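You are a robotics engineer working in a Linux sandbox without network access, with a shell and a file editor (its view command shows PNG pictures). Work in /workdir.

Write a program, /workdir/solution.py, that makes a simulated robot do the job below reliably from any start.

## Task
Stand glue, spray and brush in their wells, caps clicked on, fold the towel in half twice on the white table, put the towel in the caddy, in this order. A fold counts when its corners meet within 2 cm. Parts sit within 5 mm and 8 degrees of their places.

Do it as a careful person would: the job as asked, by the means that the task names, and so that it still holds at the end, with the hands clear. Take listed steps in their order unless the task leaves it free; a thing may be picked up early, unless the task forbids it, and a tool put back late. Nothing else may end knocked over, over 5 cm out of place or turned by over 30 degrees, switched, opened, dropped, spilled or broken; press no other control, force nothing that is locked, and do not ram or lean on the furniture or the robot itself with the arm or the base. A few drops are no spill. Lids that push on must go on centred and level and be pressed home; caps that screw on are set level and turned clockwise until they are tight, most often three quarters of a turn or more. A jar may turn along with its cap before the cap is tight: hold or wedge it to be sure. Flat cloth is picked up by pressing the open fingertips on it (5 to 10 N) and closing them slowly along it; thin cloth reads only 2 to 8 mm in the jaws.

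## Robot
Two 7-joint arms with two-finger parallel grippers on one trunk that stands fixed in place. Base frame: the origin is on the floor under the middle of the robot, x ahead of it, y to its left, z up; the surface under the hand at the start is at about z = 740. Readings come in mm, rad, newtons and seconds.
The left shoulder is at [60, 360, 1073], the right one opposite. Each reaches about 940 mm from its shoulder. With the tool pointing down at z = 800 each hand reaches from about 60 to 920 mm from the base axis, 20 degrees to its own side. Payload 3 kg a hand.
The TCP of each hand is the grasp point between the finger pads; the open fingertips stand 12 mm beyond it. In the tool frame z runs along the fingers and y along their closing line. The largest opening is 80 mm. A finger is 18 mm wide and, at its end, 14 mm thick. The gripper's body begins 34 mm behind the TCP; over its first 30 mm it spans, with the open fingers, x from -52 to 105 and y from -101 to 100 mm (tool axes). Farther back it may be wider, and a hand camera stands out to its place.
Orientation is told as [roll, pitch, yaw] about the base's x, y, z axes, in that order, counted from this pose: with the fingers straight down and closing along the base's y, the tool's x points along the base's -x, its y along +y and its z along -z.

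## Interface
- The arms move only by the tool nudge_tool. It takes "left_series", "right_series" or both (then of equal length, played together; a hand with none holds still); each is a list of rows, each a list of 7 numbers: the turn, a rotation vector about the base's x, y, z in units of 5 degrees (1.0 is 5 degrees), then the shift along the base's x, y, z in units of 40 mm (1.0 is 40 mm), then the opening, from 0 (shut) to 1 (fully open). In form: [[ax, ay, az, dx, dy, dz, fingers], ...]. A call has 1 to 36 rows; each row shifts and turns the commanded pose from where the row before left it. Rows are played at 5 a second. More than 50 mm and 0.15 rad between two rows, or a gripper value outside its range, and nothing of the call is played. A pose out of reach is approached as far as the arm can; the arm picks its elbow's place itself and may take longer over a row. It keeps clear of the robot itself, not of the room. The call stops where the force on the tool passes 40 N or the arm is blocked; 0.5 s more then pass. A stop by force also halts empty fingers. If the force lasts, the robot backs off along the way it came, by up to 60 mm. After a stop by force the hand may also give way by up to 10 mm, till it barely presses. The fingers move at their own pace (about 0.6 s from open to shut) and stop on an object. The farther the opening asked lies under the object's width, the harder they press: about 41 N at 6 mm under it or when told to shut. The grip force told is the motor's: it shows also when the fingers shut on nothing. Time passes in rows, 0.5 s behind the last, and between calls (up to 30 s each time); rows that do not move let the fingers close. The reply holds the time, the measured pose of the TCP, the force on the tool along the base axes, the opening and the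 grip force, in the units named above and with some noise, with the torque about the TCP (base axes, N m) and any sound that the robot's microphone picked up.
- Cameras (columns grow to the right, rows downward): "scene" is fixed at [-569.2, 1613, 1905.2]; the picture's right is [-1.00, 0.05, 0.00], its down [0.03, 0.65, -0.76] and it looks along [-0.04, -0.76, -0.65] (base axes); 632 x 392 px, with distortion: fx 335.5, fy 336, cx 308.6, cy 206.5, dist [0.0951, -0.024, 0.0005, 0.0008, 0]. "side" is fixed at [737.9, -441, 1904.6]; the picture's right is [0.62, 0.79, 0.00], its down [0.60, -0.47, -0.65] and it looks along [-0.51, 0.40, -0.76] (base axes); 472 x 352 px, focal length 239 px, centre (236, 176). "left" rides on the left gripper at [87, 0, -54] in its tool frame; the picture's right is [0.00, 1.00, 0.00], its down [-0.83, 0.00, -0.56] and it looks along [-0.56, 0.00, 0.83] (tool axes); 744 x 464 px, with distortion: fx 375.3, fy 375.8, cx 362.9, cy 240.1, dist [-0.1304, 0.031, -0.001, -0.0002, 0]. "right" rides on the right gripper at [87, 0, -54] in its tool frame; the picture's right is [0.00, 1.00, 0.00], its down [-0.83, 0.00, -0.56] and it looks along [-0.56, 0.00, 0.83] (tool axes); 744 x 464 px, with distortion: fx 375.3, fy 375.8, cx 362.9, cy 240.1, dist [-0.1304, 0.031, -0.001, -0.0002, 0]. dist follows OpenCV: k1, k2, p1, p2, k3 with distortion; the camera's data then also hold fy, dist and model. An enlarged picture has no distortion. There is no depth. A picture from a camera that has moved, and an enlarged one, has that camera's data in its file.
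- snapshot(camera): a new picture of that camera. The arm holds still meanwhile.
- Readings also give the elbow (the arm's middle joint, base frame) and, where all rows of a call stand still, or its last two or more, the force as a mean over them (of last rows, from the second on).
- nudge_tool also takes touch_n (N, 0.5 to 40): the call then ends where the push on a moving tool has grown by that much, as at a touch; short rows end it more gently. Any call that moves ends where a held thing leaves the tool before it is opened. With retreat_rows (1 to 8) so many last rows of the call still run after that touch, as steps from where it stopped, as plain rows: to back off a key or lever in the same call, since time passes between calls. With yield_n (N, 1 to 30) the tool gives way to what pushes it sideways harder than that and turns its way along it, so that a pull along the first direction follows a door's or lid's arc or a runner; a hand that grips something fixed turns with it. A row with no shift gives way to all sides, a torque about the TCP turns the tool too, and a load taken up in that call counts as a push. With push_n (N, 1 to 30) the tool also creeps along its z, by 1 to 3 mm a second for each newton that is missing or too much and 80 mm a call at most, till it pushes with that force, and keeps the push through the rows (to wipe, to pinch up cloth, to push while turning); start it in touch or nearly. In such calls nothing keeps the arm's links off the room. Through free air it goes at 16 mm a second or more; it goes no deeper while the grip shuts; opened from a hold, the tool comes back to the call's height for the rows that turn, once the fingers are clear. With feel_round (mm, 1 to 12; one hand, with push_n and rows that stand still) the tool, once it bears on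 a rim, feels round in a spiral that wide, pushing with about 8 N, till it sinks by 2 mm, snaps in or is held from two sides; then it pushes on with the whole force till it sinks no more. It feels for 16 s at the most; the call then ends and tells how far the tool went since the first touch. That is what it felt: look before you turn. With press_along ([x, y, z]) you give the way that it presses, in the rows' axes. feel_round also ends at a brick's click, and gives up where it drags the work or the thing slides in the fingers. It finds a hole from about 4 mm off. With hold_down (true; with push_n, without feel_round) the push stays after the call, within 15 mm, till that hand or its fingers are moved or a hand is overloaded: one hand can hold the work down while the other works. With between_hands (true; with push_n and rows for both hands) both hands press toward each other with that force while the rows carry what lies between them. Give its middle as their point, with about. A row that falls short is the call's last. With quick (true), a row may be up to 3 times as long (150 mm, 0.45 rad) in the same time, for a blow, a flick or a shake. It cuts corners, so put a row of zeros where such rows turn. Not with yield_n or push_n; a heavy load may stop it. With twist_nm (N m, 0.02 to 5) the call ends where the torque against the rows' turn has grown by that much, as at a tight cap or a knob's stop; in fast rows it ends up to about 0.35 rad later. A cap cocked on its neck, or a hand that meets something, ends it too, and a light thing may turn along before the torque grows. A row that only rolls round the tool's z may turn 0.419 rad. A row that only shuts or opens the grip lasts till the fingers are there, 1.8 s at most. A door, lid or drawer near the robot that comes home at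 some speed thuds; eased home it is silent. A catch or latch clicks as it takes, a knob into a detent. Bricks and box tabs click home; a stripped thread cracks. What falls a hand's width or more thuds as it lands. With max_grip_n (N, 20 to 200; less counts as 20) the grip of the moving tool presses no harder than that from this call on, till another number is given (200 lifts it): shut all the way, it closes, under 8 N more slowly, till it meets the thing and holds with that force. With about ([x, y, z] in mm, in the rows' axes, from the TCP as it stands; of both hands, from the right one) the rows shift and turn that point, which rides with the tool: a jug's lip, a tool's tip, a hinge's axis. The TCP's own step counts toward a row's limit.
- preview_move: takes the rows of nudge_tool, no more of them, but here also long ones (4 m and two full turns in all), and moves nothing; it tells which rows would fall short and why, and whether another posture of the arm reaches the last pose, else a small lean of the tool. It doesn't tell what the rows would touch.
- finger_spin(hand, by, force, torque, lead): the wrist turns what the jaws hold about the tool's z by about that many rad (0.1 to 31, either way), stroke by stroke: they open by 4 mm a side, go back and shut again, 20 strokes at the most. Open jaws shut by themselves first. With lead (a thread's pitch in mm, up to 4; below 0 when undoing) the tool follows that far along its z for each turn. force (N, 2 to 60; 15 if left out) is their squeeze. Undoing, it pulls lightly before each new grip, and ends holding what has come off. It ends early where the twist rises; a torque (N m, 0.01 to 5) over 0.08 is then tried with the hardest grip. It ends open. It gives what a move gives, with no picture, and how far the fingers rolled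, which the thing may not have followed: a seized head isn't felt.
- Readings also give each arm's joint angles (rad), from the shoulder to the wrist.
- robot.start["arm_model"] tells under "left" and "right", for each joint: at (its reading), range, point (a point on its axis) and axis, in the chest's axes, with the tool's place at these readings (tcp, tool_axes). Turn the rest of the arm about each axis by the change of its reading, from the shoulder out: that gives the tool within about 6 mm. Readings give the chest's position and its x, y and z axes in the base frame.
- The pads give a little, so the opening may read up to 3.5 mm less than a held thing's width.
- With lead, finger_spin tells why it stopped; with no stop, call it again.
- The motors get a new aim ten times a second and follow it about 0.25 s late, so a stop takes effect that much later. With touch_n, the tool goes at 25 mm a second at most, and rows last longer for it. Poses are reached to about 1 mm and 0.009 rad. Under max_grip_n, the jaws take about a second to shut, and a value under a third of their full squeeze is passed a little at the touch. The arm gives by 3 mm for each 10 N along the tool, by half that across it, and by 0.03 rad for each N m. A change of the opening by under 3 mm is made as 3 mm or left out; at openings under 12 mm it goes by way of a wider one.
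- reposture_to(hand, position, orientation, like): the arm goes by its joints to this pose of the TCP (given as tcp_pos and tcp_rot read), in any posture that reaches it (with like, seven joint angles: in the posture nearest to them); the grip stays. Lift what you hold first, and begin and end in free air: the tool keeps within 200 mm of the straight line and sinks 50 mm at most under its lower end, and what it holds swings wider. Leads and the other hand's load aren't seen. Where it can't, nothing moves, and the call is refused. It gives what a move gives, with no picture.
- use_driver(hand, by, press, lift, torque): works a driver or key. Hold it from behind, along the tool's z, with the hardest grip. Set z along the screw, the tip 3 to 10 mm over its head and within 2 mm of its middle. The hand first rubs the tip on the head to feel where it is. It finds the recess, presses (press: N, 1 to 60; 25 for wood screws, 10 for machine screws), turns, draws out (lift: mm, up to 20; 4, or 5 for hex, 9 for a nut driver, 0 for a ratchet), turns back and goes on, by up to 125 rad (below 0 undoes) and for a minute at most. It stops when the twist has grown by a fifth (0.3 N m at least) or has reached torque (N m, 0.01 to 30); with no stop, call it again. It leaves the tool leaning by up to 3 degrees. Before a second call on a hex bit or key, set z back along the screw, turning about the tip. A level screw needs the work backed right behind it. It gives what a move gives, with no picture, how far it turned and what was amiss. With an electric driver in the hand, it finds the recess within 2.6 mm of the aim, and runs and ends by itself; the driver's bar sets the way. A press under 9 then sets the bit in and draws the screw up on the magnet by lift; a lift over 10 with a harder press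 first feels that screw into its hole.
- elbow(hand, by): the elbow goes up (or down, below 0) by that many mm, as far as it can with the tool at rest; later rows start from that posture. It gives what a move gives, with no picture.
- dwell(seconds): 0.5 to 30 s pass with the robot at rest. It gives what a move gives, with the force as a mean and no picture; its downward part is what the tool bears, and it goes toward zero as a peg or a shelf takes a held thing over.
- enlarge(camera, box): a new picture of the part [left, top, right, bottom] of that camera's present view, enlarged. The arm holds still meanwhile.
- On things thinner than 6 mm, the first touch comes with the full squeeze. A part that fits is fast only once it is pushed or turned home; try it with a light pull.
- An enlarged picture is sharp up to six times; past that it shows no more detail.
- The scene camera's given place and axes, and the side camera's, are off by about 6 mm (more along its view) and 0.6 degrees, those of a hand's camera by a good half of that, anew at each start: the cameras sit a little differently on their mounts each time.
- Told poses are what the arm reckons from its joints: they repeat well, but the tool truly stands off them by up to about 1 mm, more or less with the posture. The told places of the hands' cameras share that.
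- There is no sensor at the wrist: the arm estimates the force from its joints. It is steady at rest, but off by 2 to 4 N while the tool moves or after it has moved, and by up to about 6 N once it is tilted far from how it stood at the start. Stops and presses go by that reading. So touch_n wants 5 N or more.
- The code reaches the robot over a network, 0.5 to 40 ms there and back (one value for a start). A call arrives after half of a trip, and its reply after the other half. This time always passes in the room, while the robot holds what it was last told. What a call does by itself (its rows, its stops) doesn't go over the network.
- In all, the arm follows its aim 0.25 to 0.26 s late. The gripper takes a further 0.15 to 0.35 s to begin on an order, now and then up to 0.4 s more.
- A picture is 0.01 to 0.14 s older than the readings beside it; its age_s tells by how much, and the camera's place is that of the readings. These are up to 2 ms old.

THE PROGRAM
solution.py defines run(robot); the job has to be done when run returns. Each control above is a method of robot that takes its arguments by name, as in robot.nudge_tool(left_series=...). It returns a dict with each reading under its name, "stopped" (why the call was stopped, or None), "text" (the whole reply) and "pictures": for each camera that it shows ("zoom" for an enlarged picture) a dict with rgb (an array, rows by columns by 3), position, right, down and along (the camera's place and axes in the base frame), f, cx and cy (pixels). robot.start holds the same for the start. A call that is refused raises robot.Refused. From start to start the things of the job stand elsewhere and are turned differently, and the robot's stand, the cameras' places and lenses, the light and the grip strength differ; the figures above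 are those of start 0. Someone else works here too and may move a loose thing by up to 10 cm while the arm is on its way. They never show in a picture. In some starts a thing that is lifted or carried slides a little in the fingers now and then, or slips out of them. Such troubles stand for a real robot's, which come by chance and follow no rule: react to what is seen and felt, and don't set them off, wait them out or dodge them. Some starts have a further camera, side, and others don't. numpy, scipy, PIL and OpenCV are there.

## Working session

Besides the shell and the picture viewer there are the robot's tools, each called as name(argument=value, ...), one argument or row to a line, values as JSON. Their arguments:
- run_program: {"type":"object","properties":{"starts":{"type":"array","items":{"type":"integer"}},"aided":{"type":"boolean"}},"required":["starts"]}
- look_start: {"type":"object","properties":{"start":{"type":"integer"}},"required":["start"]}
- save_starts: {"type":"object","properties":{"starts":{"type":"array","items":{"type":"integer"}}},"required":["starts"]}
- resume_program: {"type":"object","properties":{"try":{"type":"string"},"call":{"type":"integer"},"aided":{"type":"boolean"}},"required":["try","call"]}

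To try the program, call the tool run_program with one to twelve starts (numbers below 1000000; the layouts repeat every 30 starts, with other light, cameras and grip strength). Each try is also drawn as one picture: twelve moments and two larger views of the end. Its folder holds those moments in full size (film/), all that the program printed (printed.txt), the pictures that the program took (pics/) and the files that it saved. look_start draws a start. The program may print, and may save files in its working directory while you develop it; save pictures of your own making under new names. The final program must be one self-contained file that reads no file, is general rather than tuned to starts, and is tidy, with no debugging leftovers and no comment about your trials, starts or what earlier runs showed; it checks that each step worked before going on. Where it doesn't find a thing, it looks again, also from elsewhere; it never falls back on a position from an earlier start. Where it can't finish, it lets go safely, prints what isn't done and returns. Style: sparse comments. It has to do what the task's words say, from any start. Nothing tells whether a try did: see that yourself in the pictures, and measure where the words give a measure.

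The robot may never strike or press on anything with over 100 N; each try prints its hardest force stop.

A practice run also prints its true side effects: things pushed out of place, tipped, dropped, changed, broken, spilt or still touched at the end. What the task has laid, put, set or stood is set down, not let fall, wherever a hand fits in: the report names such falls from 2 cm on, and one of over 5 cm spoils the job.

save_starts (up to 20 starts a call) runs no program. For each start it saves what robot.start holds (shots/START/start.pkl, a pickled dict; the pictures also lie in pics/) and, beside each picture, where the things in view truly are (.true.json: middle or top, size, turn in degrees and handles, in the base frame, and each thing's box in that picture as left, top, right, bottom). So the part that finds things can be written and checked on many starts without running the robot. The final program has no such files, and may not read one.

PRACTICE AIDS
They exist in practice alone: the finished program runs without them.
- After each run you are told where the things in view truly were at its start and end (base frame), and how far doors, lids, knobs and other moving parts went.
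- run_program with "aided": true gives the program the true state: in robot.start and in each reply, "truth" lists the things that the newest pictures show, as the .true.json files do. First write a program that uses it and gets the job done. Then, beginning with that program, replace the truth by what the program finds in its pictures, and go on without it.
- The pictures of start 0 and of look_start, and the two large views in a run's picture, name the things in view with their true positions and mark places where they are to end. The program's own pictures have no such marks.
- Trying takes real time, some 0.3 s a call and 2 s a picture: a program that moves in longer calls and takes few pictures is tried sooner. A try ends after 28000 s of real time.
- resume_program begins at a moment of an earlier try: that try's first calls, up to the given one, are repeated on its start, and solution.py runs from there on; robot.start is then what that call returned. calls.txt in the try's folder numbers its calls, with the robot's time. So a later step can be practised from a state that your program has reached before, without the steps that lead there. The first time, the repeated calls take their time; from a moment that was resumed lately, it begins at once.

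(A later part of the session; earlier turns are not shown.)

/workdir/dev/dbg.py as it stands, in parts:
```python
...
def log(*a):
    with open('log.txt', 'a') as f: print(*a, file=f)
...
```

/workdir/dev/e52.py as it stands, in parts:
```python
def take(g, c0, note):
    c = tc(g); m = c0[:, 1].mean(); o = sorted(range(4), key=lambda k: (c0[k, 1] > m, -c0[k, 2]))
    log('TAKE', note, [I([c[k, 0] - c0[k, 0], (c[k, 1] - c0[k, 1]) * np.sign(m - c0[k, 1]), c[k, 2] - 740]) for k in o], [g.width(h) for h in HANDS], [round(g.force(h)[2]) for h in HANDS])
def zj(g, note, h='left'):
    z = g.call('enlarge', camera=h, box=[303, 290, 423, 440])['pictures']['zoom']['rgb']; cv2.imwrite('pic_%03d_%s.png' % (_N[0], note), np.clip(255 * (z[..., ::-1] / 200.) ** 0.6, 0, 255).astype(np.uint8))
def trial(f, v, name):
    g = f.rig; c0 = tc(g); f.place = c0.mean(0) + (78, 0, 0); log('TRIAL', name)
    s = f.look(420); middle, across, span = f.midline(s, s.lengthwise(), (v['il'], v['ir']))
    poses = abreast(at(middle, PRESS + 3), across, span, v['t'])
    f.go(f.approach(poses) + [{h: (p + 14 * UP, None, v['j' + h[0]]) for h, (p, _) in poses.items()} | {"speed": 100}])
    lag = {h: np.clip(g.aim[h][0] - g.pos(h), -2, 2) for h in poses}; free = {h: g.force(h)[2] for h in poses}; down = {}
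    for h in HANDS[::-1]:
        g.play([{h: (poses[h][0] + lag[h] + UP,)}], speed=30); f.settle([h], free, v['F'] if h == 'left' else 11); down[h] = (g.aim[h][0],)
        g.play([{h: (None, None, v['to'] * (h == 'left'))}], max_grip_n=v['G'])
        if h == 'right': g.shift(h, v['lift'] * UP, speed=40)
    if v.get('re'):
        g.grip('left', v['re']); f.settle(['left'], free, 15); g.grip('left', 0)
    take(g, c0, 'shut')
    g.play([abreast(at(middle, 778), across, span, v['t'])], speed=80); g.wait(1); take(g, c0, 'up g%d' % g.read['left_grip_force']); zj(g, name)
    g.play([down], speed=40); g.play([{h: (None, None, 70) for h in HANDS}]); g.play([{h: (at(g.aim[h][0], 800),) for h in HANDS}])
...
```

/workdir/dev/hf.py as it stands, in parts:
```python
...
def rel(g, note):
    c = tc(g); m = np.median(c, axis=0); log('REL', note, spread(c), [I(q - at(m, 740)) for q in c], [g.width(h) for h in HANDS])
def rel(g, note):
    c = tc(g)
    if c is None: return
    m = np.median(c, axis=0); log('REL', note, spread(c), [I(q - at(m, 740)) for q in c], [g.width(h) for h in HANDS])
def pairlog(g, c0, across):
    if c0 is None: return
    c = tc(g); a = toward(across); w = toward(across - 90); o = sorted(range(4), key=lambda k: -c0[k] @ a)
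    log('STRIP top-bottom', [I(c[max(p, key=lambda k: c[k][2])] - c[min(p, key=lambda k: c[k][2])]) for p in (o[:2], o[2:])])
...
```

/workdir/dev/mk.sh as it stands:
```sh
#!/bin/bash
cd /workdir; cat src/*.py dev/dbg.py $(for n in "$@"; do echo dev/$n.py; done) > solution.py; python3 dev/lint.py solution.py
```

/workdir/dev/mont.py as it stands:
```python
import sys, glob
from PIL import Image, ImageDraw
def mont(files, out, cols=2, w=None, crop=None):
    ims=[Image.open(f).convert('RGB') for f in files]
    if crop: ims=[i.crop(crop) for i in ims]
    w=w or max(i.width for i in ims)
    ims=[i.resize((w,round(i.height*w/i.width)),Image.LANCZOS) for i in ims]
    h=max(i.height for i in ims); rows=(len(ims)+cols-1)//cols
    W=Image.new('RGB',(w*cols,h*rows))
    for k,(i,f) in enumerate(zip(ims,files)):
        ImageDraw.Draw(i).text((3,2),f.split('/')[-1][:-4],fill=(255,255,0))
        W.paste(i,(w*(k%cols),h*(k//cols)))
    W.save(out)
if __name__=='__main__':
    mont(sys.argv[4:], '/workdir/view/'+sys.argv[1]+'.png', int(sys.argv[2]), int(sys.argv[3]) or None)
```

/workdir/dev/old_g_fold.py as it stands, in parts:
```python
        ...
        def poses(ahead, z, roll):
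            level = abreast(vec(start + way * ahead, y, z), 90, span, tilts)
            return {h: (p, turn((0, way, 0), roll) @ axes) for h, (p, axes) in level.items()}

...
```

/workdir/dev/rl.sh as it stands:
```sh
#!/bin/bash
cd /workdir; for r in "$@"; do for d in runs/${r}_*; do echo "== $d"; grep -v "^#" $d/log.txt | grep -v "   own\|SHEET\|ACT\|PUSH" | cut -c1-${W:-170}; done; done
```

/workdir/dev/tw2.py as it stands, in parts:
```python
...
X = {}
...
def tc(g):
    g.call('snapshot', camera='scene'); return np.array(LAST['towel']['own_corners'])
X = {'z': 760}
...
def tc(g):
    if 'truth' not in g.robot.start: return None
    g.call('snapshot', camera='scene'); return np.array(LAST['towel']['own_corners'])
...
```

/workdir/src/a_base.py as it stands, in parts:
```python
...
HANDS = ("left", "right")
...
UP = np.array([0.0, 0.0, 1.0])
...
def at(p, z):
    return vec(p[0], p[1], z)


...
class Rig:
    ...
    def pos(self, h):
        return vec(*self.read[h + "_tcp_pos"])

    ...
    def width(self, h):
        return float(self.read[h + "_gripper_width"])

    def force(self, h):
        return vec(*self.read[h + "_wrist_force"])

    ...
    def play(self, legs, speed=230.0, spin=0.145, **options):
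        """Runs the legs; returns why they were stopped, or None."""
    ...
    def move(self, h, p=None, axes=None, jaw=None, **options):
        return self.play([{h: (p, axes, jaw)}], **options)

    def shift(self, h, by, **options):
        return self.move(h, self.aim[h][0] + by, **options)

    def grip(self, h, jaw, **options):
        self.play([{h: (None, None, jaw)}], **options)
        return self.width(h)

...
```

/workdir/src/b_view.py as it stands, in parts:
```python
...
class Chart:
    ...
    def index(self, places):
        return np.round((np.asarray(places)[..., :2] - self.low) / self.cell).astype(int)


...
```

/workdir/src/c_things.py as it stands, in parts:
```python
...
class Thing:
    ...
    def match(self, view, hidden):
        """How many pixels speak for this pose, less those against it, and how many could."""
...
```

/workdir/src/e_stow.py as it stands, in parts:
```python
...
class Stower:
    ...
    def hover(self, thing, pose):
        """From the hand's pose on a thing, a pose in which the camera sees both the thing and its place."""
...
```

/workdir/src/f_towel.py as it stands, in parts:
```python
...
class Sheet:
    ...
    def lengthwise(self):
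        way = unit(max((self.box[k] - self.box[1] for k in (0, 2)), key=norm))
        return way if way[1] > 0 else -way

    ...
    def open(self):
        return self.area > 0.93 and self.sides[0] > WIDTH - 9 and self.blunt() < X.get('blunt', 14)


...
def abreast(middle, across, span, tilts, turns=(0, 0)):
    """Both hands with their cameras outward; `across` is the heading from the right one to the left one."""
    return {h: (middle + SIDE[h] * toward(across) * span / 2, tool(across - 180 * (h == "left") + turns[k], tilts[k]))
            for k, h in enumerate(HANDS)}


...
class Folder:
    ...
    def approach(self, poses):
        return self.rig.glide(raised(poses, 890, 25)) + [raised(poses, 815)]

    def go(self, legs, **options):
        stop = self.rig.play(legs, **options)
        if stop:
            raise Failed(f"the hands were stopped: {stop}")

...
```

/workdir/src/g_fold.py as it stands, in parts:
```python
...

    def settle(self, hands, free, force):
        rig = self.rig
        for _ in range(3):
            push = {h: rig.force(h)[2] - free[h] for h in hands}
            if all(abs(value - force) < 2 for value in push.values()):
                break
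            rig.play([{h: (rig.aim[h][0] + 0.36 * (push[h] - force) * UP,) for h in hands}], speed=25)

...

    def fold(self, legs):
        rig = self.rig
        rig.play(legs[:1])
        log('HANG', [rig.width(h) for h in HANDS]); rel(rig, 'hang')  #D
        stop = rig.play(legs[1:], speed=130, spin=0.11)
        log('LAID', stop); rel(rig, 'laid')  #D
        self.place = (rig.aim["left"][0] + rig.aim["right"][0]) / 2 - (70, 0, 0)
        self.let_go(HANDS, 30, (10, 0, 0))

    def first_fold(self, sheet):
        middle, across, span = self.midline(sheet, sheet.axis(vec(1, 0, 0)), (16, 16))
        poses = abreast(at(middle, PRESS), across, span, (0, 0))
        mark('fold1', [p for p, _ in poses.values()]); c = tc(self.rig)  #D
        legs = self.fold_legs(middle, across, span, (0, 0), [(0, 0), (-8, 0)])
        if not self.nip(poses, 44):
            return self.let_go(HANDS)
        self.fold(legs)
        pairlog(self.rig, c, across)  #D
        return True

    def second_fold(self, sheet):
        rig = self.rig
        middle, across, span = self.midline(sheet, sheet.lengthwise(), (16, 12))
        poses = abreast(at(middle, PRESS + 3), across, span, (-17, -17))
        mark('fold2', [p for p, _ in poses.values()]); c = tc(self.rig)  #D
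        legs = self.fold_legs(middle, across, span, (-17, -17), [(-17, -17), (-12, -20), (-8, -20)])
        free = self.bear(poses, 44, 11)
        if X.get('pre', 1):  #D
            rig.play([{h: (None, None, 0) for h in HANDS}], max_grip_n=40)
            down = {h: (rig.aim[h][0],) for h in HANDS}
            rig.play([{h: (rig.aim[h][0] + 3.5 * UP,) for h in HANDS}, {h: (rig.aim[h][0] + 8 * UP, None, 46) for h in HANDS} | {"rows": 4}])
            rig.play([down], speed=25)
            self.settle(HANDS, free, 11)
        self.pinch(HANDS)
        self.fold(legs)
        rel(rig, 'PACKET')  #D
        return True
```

View /workdir/view/a.png

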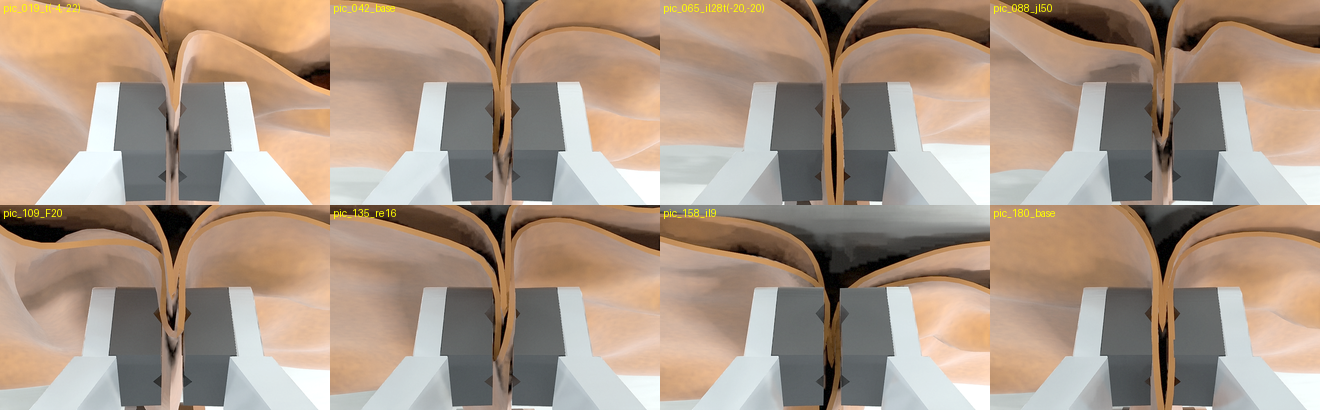

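```bash
cd /workdir && python3 - <<'EOF'
s=open('src/g_fold.py').read()
a=s.index('    def settle('); b=s.index('    def fold(self, legs)')
s=s[:a]+'''    def hover(self, poses, jaw):
        """Stops just over the poses; returns for each hand where to aim and the force that it reads in free air."""
        rig = self.rig
        self.go(self.approach(poses) + [{h: (p + 14 * UP, None, jaw) for h, (p, _) in poses.items()} | {"speed": 100}])
        return {h: (p + np.clip(rig.aim[h][0] - rig.pos(h), -2, 2), rig.force(h)[2]) for h, (p, _) in poses.items()}

    def bear(self, h, p, free, force):
        """Sets the fingertips on the cloth with a force."""
        rig = self.rig
        if p is not None:
            rig.move(h, p + UP, speed=30)
        for _ in range(3):
            surplus = rig.force(h)[2] - free - force
            if abs(surplus) < 2:
                break
            rig.shift(h, 0.36 * surplus * UP, speed=25)

'''+s[b:]
a=s.index('        free = self.bear(poses, 44, 11)'); b=s.index('        self.fold(legs)\n        rel(rig')
s=s[:a]+'''        marks = self.hover(poses, 44)
        self.bear("right", *marks["right"], 11)
        rig.grip("right", 0, max_grip_n=20)
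        rig.shift("right", 8 * UP, speed=40)
        self.bear("left", *marks["left"], X['F2'])
        for attempt in range(3):
            rig.grip("left", 0, max_grip_n=20)
            take(rig, c, 'crease')  #D
            rig.grip("left", 44)
            self.bear("left", None, marks["left"][1], X['F2'])
            rig.grip("left", 0, max_grip_n=20)
            take(rig, c, 'bite')  #D
            down = {h: (rig.aim[h][0],) for h in HANDS}
            rig.play([abreast(at(middle, 775), across, span, (-17, -17))], speed=60)
            take(rig, c, 'up'); zj(rig, 'up')  #D
            if rig.width("left") > 3.2:
                break
            rig.play([down], speed=40)
'''+s[b:]
s=s.replace("sheet.lengthwise(), (16, 12))","sheet.lengthwise(), (X['il'], 12))")
open('src/g_fold.py','w').write(s)
t=open('dev/e52.py').read()
open('dev/hf.py','a').write(t[:t.index('def trial')].replace("c = tc(g); m = c0","if c0 is None: return\n    c = tc(g); m = c0")+"X.update(F2=15, il=21)\n")
EOF
bash dev/mk.sh tw2 hf e50
```

```text
NO ATTR held setter 913
```

resume_program(
  try="088_start22",
  call=306,
  aided=true,
)

```text
start 22: the program ran to its end; ended at 495 s after 69 calls; force stops 0; side effects: none; picture: runs/103_start22/film.png
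truly, at the start (base frame, mm): glue stick middle [559.0, 316.0, 786.0], turned 84.0 degrees; bed spray middle [546.0, 195.0, 792.0], turned 84.0 degrees; nozzle brush middle [669.0, 242.0, 752.0], turned 174.0 degrees; glue cap middle [606.0, 189.0, 757.0], turned 84.0 degrees; spray cap middle [618.0, 310.0, 760.0], turned 84.0 degrees; towel middle [452.0, -137.0, 764.0], its own corners [[407.0, -148.0, 746.0], [473.0, -219.0, 754.0], [385.0, -176.0, 741.0], [451.0, -22.0, 741.0]], 18% lying open; white table top [646.0, -183.0, 740.0], turned -90.0 degrees; caddy top [607.0, 249.0, 744.0], turned 84.0 degrees; winder leaflet middle [935.0, -293.0, 873.0], turned -90.0 degrees; caddy middle [577.0, 252.0, 756.0], turned 84.0 degrees; fan carrier middle [636.0, 639.0, 764.0], turned 0.0 degrees; box leaflet middle [935.0, 157.0, 873.0], turned -90.0 degrees
truly, at the end (base frame, mm): glue stick middle [457.0, 195.0, 786.0], turned 83.0 degrees; bed spray middle [465.0, 264.0, 792.0], turned 84.0 degrees; nozzle brush middle [473.0, 333.0, 795.0], turned -20.0 degrees; glue cap middle [457.0, 195.0, 822.0], turned 85.0 degrees; spray cap middle [465.0, 264.0, 830.0], turned 84.0 degrees; towel middle [493.0, -10.0, 745.0], its own corners [[433.0, 70.0, 753.0], [412.0, 56.0, 742.0], [413.0, 64.0, 741.0], [450.0, 79.0, 745.0]], 27% lying open; white table top [646.0, -183.0, 740.0], turned -90.0 degrees; caddy top [607.0, 249.0, 744.0], turned 84.0 degrees; caddy middle [577.0, 252.0, 756.0], turned 84.0 degrees
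```

resume_program(
  try="088_start17",
  call=272,
  aided=true,
)

```text
start 17: the program ran to its end; ended at 457 s after 73 calls; force stops 0; side effects: none; picture: runs/104_start17/film.png
truly, at the start (base frame, mm): glue stick middle [558.0, 129.0, 786.0], turned 156.0 degrees; bed spray middle [669.0, 79.0, 792.0], turned 156.0 degrees; nozzle brush middle [664.0, 211.0, 752.0], turned -114.0 degrees; glue cap middle [694.0, 133.0, 757.0], turned 156.0 degrees; spray cap middle [583.0, 184.0, 760.0], turned 156.0 degrees; towel middle [550.0, -275.0, 766.0], its own corners [[497.0, -282.0, 744.0], [554.0, -375.0, 748.0], [475.0, -305.0, 762.0], [602.0, -170.0, 741.0]], 19% lying open; white table top [746.0, -283.0, 740.0], turned -90.0 degrees; caddy top [637.0, 154.0, 744.0], turned 156.0 degrees; caddy middle [625.0, 126.0, 756.0], turned 156.0 degrees
truly, at the end (base frame, mm): glue stick middle [642.0, -6.0, 786.0], turned 141.0 degrees; bed spray middle [578.0, 24.0, 792.0], turned 156.0 degrees; nozzle brush middle [515.0, 52.0, 795.0], turned 155.0 degrees; glue cap middle [642.0, -6.0, 822.0], turned 155.0 degrees; spray cap middle [578.0, 24.0, 830.0], turned 155.0 degrees; towel middle [528.0, -203.0, 744.0], its own corners [[456.0, -126.0, 744.0], [455.0, -130.0, 745.0], [456.0, -126.0, 747.0], [466.0, -127.0, 742.0]], 25% lying open; white table top [746.0, -283.0, 740.0], turned -90.0 degrees; caddy top [637.0, 154.0, 744.0], turned 156.0 degrees; caddy middle [625.0, 126.0, 756.0], turned 156.0 degrees
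```

resume_program(
  try="088_start21",
  call=251,
  aided=true,
)

```text
start 21: the program ran to its end; ended at 407 s after 71 calls; force stops 0; side effects: bed towel on the floor; picture: runs/105_start21/film.png
truly, at the start (base frame, mm): glue stick middle [458.0, 105.0, 786.0], turned -127.0 degrees; bed spray middle [531.0, 203.0, 792.0], turned -127.0 degrees; nozzle brush middle [401.0, 226.0, 752.0], turned -37.0 degrees; glue cap middle [483.0, 239.0, 757.0], turned -127.0 degrees; spray cap middle [410.0, 141.0, 760.0], turned -127.0 degrees; towel middle [437.0, -252.0, 765.0], its own corners [[384.0, -249.0, 747.0], [430.0, -352.0, 750.0], [395.0, -250.0, 803.0], [493.0, -167.0, 741.0]], 21% lying open; white table top [646.0, -233.0, 740.0], turned -90.0 degrees; caddy top [451.0, 188.0, 744.0], turned -127.0 degrees; caddy middle [475.0, 170.0, 756.0], turned -127.0 degrees; fan carrier middle [636.0, 589.0, 764.0], turned 0.0 degrees; winder leaflet middle [935.0, -343.0, 873.0], turned -90.0 degrees
truly, at the end (base frame, mm): glue stick middle [608.0, 159.0, 786.0], turned -128.0 degrees; bed spray middle [566.0, 103.0, 792.0], turned -127.0 degrees; nozzle brush middle [524.0, 47.0, 795.0], turned 172.0 degrees; glue cap middle [608.0, 159.0, 822.0], turned -112.0 degrees; spray cap middle [566.0, 103.0, 830.0], turned -127.0 degrees; towel middle [270.0, -164.0, 14.0], its own corners [[327.0, -96.0, 1.0], [187.0, -162.0, 2.0], [188.0, -177.0, 1.0], [224.0, -197.0, 1.0]], 24% lying open; white table top [646.0, -233.0, 740.0], turned -90.0 degrees; caddy top [451.0, 188.0, 744.0], turned -127.0 degrees; caddy middle [475.0, 170.0, 756.0], turned -127.0 degrees; fan carrier middle [636.0, 589.0, 764.0], turned 0.0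 degrees
```

```bash
cd /workdir && bash dev/rl.sh 103 104 105 | grep -v "LAID None\|laid\|NIP"; python3 dev/mont.py a 6 280 $(for r in 103 104 105; do ls runs/${r}_*/pic_*.png runs/${r}_*/top_03.jpg; done)
```

```text
== runs/103_start22
  lane -89.36674586509397 (0, 0)
HANG [2.3, 2.3]
REL hang spread 316 / 316 [[-19, -152, 37], [2, -152, 41], [4, 162, 36], [-2, 152, 39]] [2.3, 2.3]
STRIP top-bottom [[2, -9, 2], [3, 1, 8]]
STRIP at call 25
  lane -22.115136980217542 (-17, -17)
TAKE crease [[-1, 17, 6], [0, 17, 1], [0, 21, 3], [0, 22, 1]] [3.4, 4.6] [15, -1]
NOTE desync left [ -2.   1. -10.]
TAKE bite [[-6, 24, 8], [-6, 25, 1], [3, 18, 3], [5, 16, 1]] [3.4, 4.6] [18, -1]
NOTE desync left [ 0. -2. 11.]
TAKE up [[-5, 23, 8], [-5, 25, 1], [5, 16, 3], [7, 14, 1]] [3.0, 4.6] [0, -2]
TAKE crease [[-4, 20, 7], [-4, 21, 1], [5, 16, 3], [7, 14, 1]] [3.0, 4.6] [0, -1]
NOTE desync left [ 0.  2. -8.]
TAKE bite [[-8, 26, 8], [-9, 29, 1], [-9, 36, 3], [-8, 33, 1]] [12.5, 4.6] [15, -1]
NOTE desync left [ 1. -1.  8.]
TAKE up [[-7, 26, 9], [-8, 30, 1], [-6, 31, 3], [-5, 28, 1]] [12.2, 4.6] [-1, -1]
HANG [3.8, 4.6]
REL hang spread 26 / 41 [[-4, -22, 45], [10, 2, 25], [4, 0, 22], [-12, 0, 59]] [3.8, 4.6]
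REL PACKET spread 44 / 45 [[10, 3, 12], [-11, -11, 2], [-10, -3, 1], [27, 12, 5]] [29.6, 30.4]
PACKET at call 69
== runs/104_start17
  lane -259.8933205145906 (0, 0)
HANG [2.5, 2.5]
REL hang spread 315 / 315 [[14, 156, 37], [-8, -154, 39], [-40, -154, 38], [8, 154, 41]] [2.5, 2.5]
STRIP top-bottom [[2, -5, 2], [2, -3, 2]]
STRIP at call 25
  lane -211.68722148030486 (-17, -17)
NOTE desync left [-1.  1. -8.]
TAKE crease [[1, 14, 3], [9, 4, 1], [5, 27, 4], [10, 16, 1]] [2.5, 4.2] [14, -2]
TAKE bite [[0, 16, 3], [5, 10, 1], [0, 28, 3], [1, 25, 1]] [2.5, 4.2] [15, -2]
NOTE desync left [ 0. -1.  9.]
TAKE up [[-1, 16, 3], [4, 10, 1], [9, 21, 3], [10, 18, 1]] [2.5, 4.2] [-2, -4]
TAKE crease [[0, 13, 3], [6, 7, 1], [9, 20, 3], [10, 17, 1]] [2.5, 4.2] [3, 0]
NOTE desync left [-0.  1. -9.]
TAKE bite [[0, 15, 3], [4, 11, 1], [-1, 30, 3], [-1, 27, 1]] [4.2, 4.2] [12, 0]
TAKE up [[-3, 19, 3], [1, 15, 1], [4, 26, 3], [5, 23, 1]] [4.2, 4.5] [-1, -2]
NOTE desync left [ 0. -1.  8.]
HANG [4.2, 4.5]
REL hang spread 25 / 26 [[-2, 1, 22], [2, -1, 24], [-3, -19, 28], [2, 6, 30]] [4.2, 4.5]
REL PACKET spread 11 / 12 [[0, 0, 4], [-1, -4, 5], [0, 0, 7], [10, 0, 2]] [29.7, 30.2]
PACKET at call 73
== runs/105_start21
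  lane -239.71970731661497 (0, 0)
HANG [2.2, 2.2]
REL hang spread 316 / 316 [[12, 161, 37], [-15, -154, 36], [-12, -152, 35], [37, 152, 40]] [2.2, 2.2]
STRIP top-bottom [[3, 3, 2], [1, -1, 1]]
STRIP at call 25
  lane -191.51875965513574 (-17, -17)
NOTE desync left [-2.  2. -7.]
TAKE crease [[1, 20, 2], [1, 20, 1], [-2, 21, 2], [-2, 20, 1]] [4.3, 4.3] [16, -2]
TAKE bite [[0, 20, 2], [0, 21, 1], [-1, 20, 3], [0, 19, 1]] [5.6, 4.3] [19, -2]
NOTE desync left [ 1. -3.  8.]
TAKE up [[-1, 23, 2], [-1, 24, 1], [5, 15, 3], [5, 14, 1]] [5.6, 4.3] [1, -1]
HANG [5.6, 4.3]
REL hang spread 33 / 33 [[2, 28, 36], [-2, -6, 35], [-2, -2, 33], [4, 2, 35]] [5.6, 4.3]
LAID out of reach
REL PACKET spread 161 / 161 [[121, 74, -739], [-19, 8, -738], [-18, -8, -739], [18, -28, -739]] [30.4, 30.1]
CRASH Traceback (most recent call last): |   File "solution.py", line 1891, in run |     try: main(robot) |          ~~~~^^^^^^^ |   File "solution.py", line 1906, in mai
ls: cannot access 'runs/105_*/top_03.jpg': No such file or directory
```

View /workdir/view/a.png

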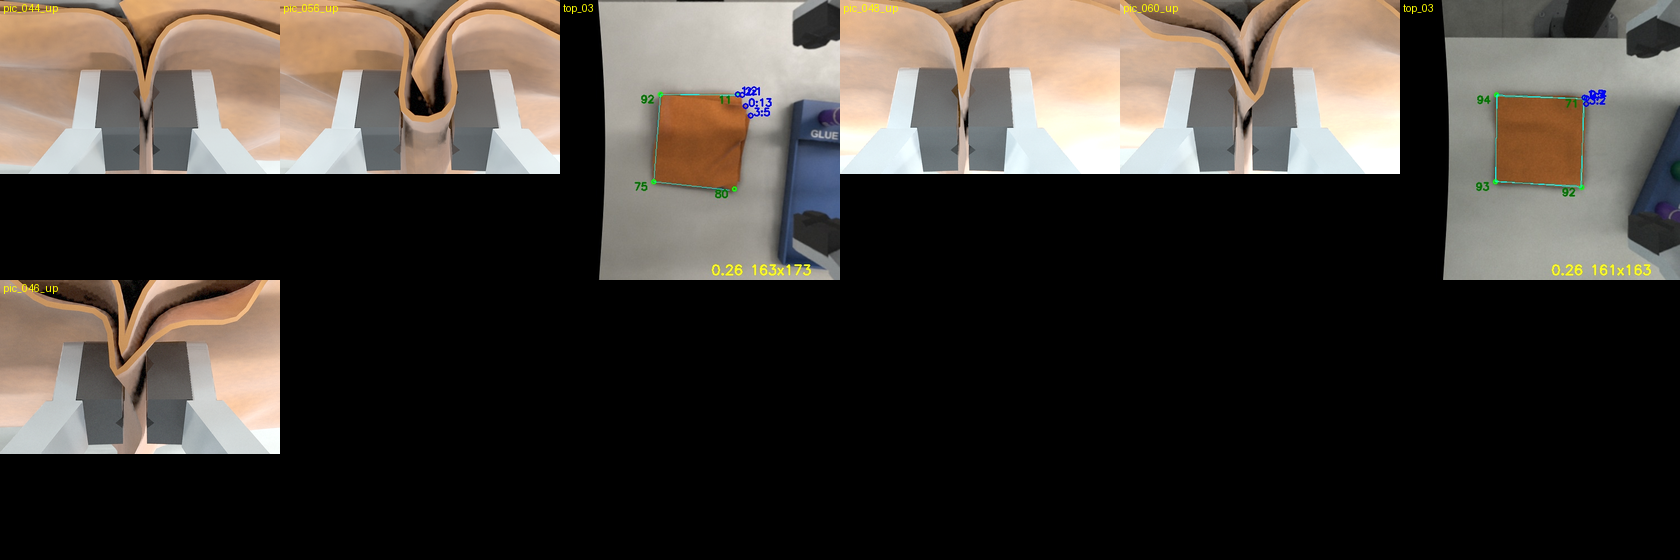

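```bash
cd /workdir && grep -B6 "^LAID out" runs/105_start21/log.txt | cut -c1-900 | grep -v snapshot; grep "preview" runs/105_start21/log.txt | cut -c1-300; grep -o "w[0-9.]* t" runs/105_start21/log.txt | tr -d 'wt' | awk '{s+=$1} END {print s}'; ls -l --time-style=full-iso runs/10[2345]*/log.txt | cut -c30-
```

```text
#47 nudge_tool w7.1 t370.8 | L [434.2, -240.7, 930.2] r[0, -17, -1] F[0.5, 1.3, 0.4] w5.6 g19 | R [557.2, -242.8, 929.2] r[0, -17, 179] F[0.2, 3.2, -0.5] w4.3 g20
HANG [5.6, 4.3]
REL hang spread 33 / 33 [[2, 28, 36], [-2, -6, 35], [-2, -2, 33], [4, 2, 35]] [5.6, 4.3]
#49 nudge_tool w19.0 t376.3 | L [337.3, -130.1, 930.1] r[-33, -14, -81] F[1.9, 0.4, -0.1] w5.3 g20 | R [338.1, -253.3, 929.4] r[33, -14, 81] F[0.9, 3.9, -0.9] w4.3 g20
#50 nudge_tool w21.5 t381.2 | L [266.4, -130.2, 823.1] r[-46, -12, -78] F[0.4, -0.4, -0.2] w5.3 g18 | R [286.3, -253.8, 819.6] r[46, -12, 78] F[-0.8, 5.1, -0.9] w4.3 g20 elbows [-40.0, 54.0, 1019.9] [166.1, -229.9, 1353.0] joints [-0.998, -1.723, 1.632, 2.101, 2.175, 2.316, -1.232] [1.339, 0.372, -1.084, 2.686, 0.777, 1.244, -1.92] !! left hand out of reach, approached as far as the arm can: row 11 (row 11: the arm would meet the other arm; short by 20.0 mm and 0.0 rad)
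LAID out of reach
#8 preview_move w0.5 every row is in reach
#27 preview_move w2.0 every row is in reach
214.8
9 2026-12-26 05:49:19.343790801 +0000 runs/102_start22/log.txt
6 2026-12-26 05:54:27.190247069 +0000 runs/103_start22/log.txt
4 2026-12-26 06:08:49.080685531 +0000 runs/104_start17/log.txt
5 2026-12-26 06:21:14.050333417 +0000 runs/105_start21/log.txt
```

```bash
cd /workdir && uptime; ps aux --sort=-%cpu | head -5 | cut -c1-150; for r in 091_start22 093_start22 097_start22 102_start22 103_start22 104_start17 105_start21 088_start21; do python3 - <<EOF
import re
w=[];t=[]
for l in open('runs/$r/log.txt'):
    m=re.match(r'#\d+ \w+ w([\d.]+)(?: t([\d.]+))?',l)
    if m:
        w.append(float(m[1]))
        if m[2]: t.append(float(m[2]))
print('$r',len(w),'wall',round(sum(w)),'sim',round(t[-1]-t[0]),'ratio',round(sum(w)/(t[-1]-t[0]),2))
EOF
done
```

```text
 06:22:51 up 10:22,  0 users,  load average: 0.01, 0.02, 0.00
USER       PID %CPU %MEM    VSZ   RSS TTY      STAT START   TIME COMMAND
agent    13772  100  0.0   7696  3344 ?        S    06:22   0:00 cut -c1-150
root         1  0.3  0.3  66364 14272 ?        S<Ll Dec25   2:26 /process_api --firecracker-init --addr 0.0.0.0:2024 --max-ws-buffer-size 32768 --bloc
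root      1870  0.3  0.0      0     0 ?        I    Dec25   1:50 [kdamond.0]
091_start22 36 wall 77 sim 29 ratio 2.64
093_start22 49 wall 191 sim 77 ratio 2.47
097_start22 40 wall 115 sim 45 ratio 2.56
102_start22 183 wall 368 sim 255 ratio 1.44
103_start22 69 wall 223 sim 94 ratio 2.37
104_start17 73 wall 300 sim 99 ratio 3.05
105_start21 71 wall 236 sim 94 ratio 2.5
088_start21 271 wall 630 sim 337 ratio 1.87
```

```bash
cd /workdir && for r in 088 085 065; do for d in runs/${r}_*; do echo -n "$d "; stat -c %y $d/solution.py | cut -c12-19 | tr '\n' ' '; stat -c %y $d/log.txt | cut -c12-19 | tr '\n' ' '; grep -o " w[0-9.]*" <(grep "^#" $d/log.txt | cut -d'|' -f1) | tr -d ' w' | awk '{s+=$1} END {print s}'; done; done; stat -c %y runs/087*/log.txt runs/084*/log.txt runs/064*/log.txt | cut -c12-19
```

```text
runs/088_start10 04:30:49 04:47:30 973.7
runs/088_start16 04:30:48 04:46:18 902.9
runs/088_start17 04:30:46 04:43:53 766.2
runs/088_start21 04:32:10 04:42:57 629.9
runs/088_start22 04:30:48 04:46:22 908.2
runs/088_start25 04:30:49 04:40:22 549.6
runs/088_start3 04:32:08 04:46:46 810.7
runs/088_start7 04:30:49 04:49:12 1077.1
runs/085_start11 03:40:32 03:43:29 165.7
runs/085_start14 03:40:31 03:43:43 179.2
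runs/085_start2 03:40:32 03:43:38 174.5
runs/085_start8 03:40:32 03:43:31 167.3
runs/065_start12 02:03:34 02:14:54 674.2
runs/065_start14 02:03:32 02:11:49 492.8
runs/065_start2 02:03:34 02:11:55 497.2
runs/065_start4 02:03:34 02:10:03 385
runs/065_start6 02:03:33 02:15:53 734.3
runs/065_start7 02:03:34 02:10:26 408.1
04:17:23
04:23:57
04:26:32
04:27:47
03:29:52
03:29:10
03:29:45
03:30:25
01:59:26
```

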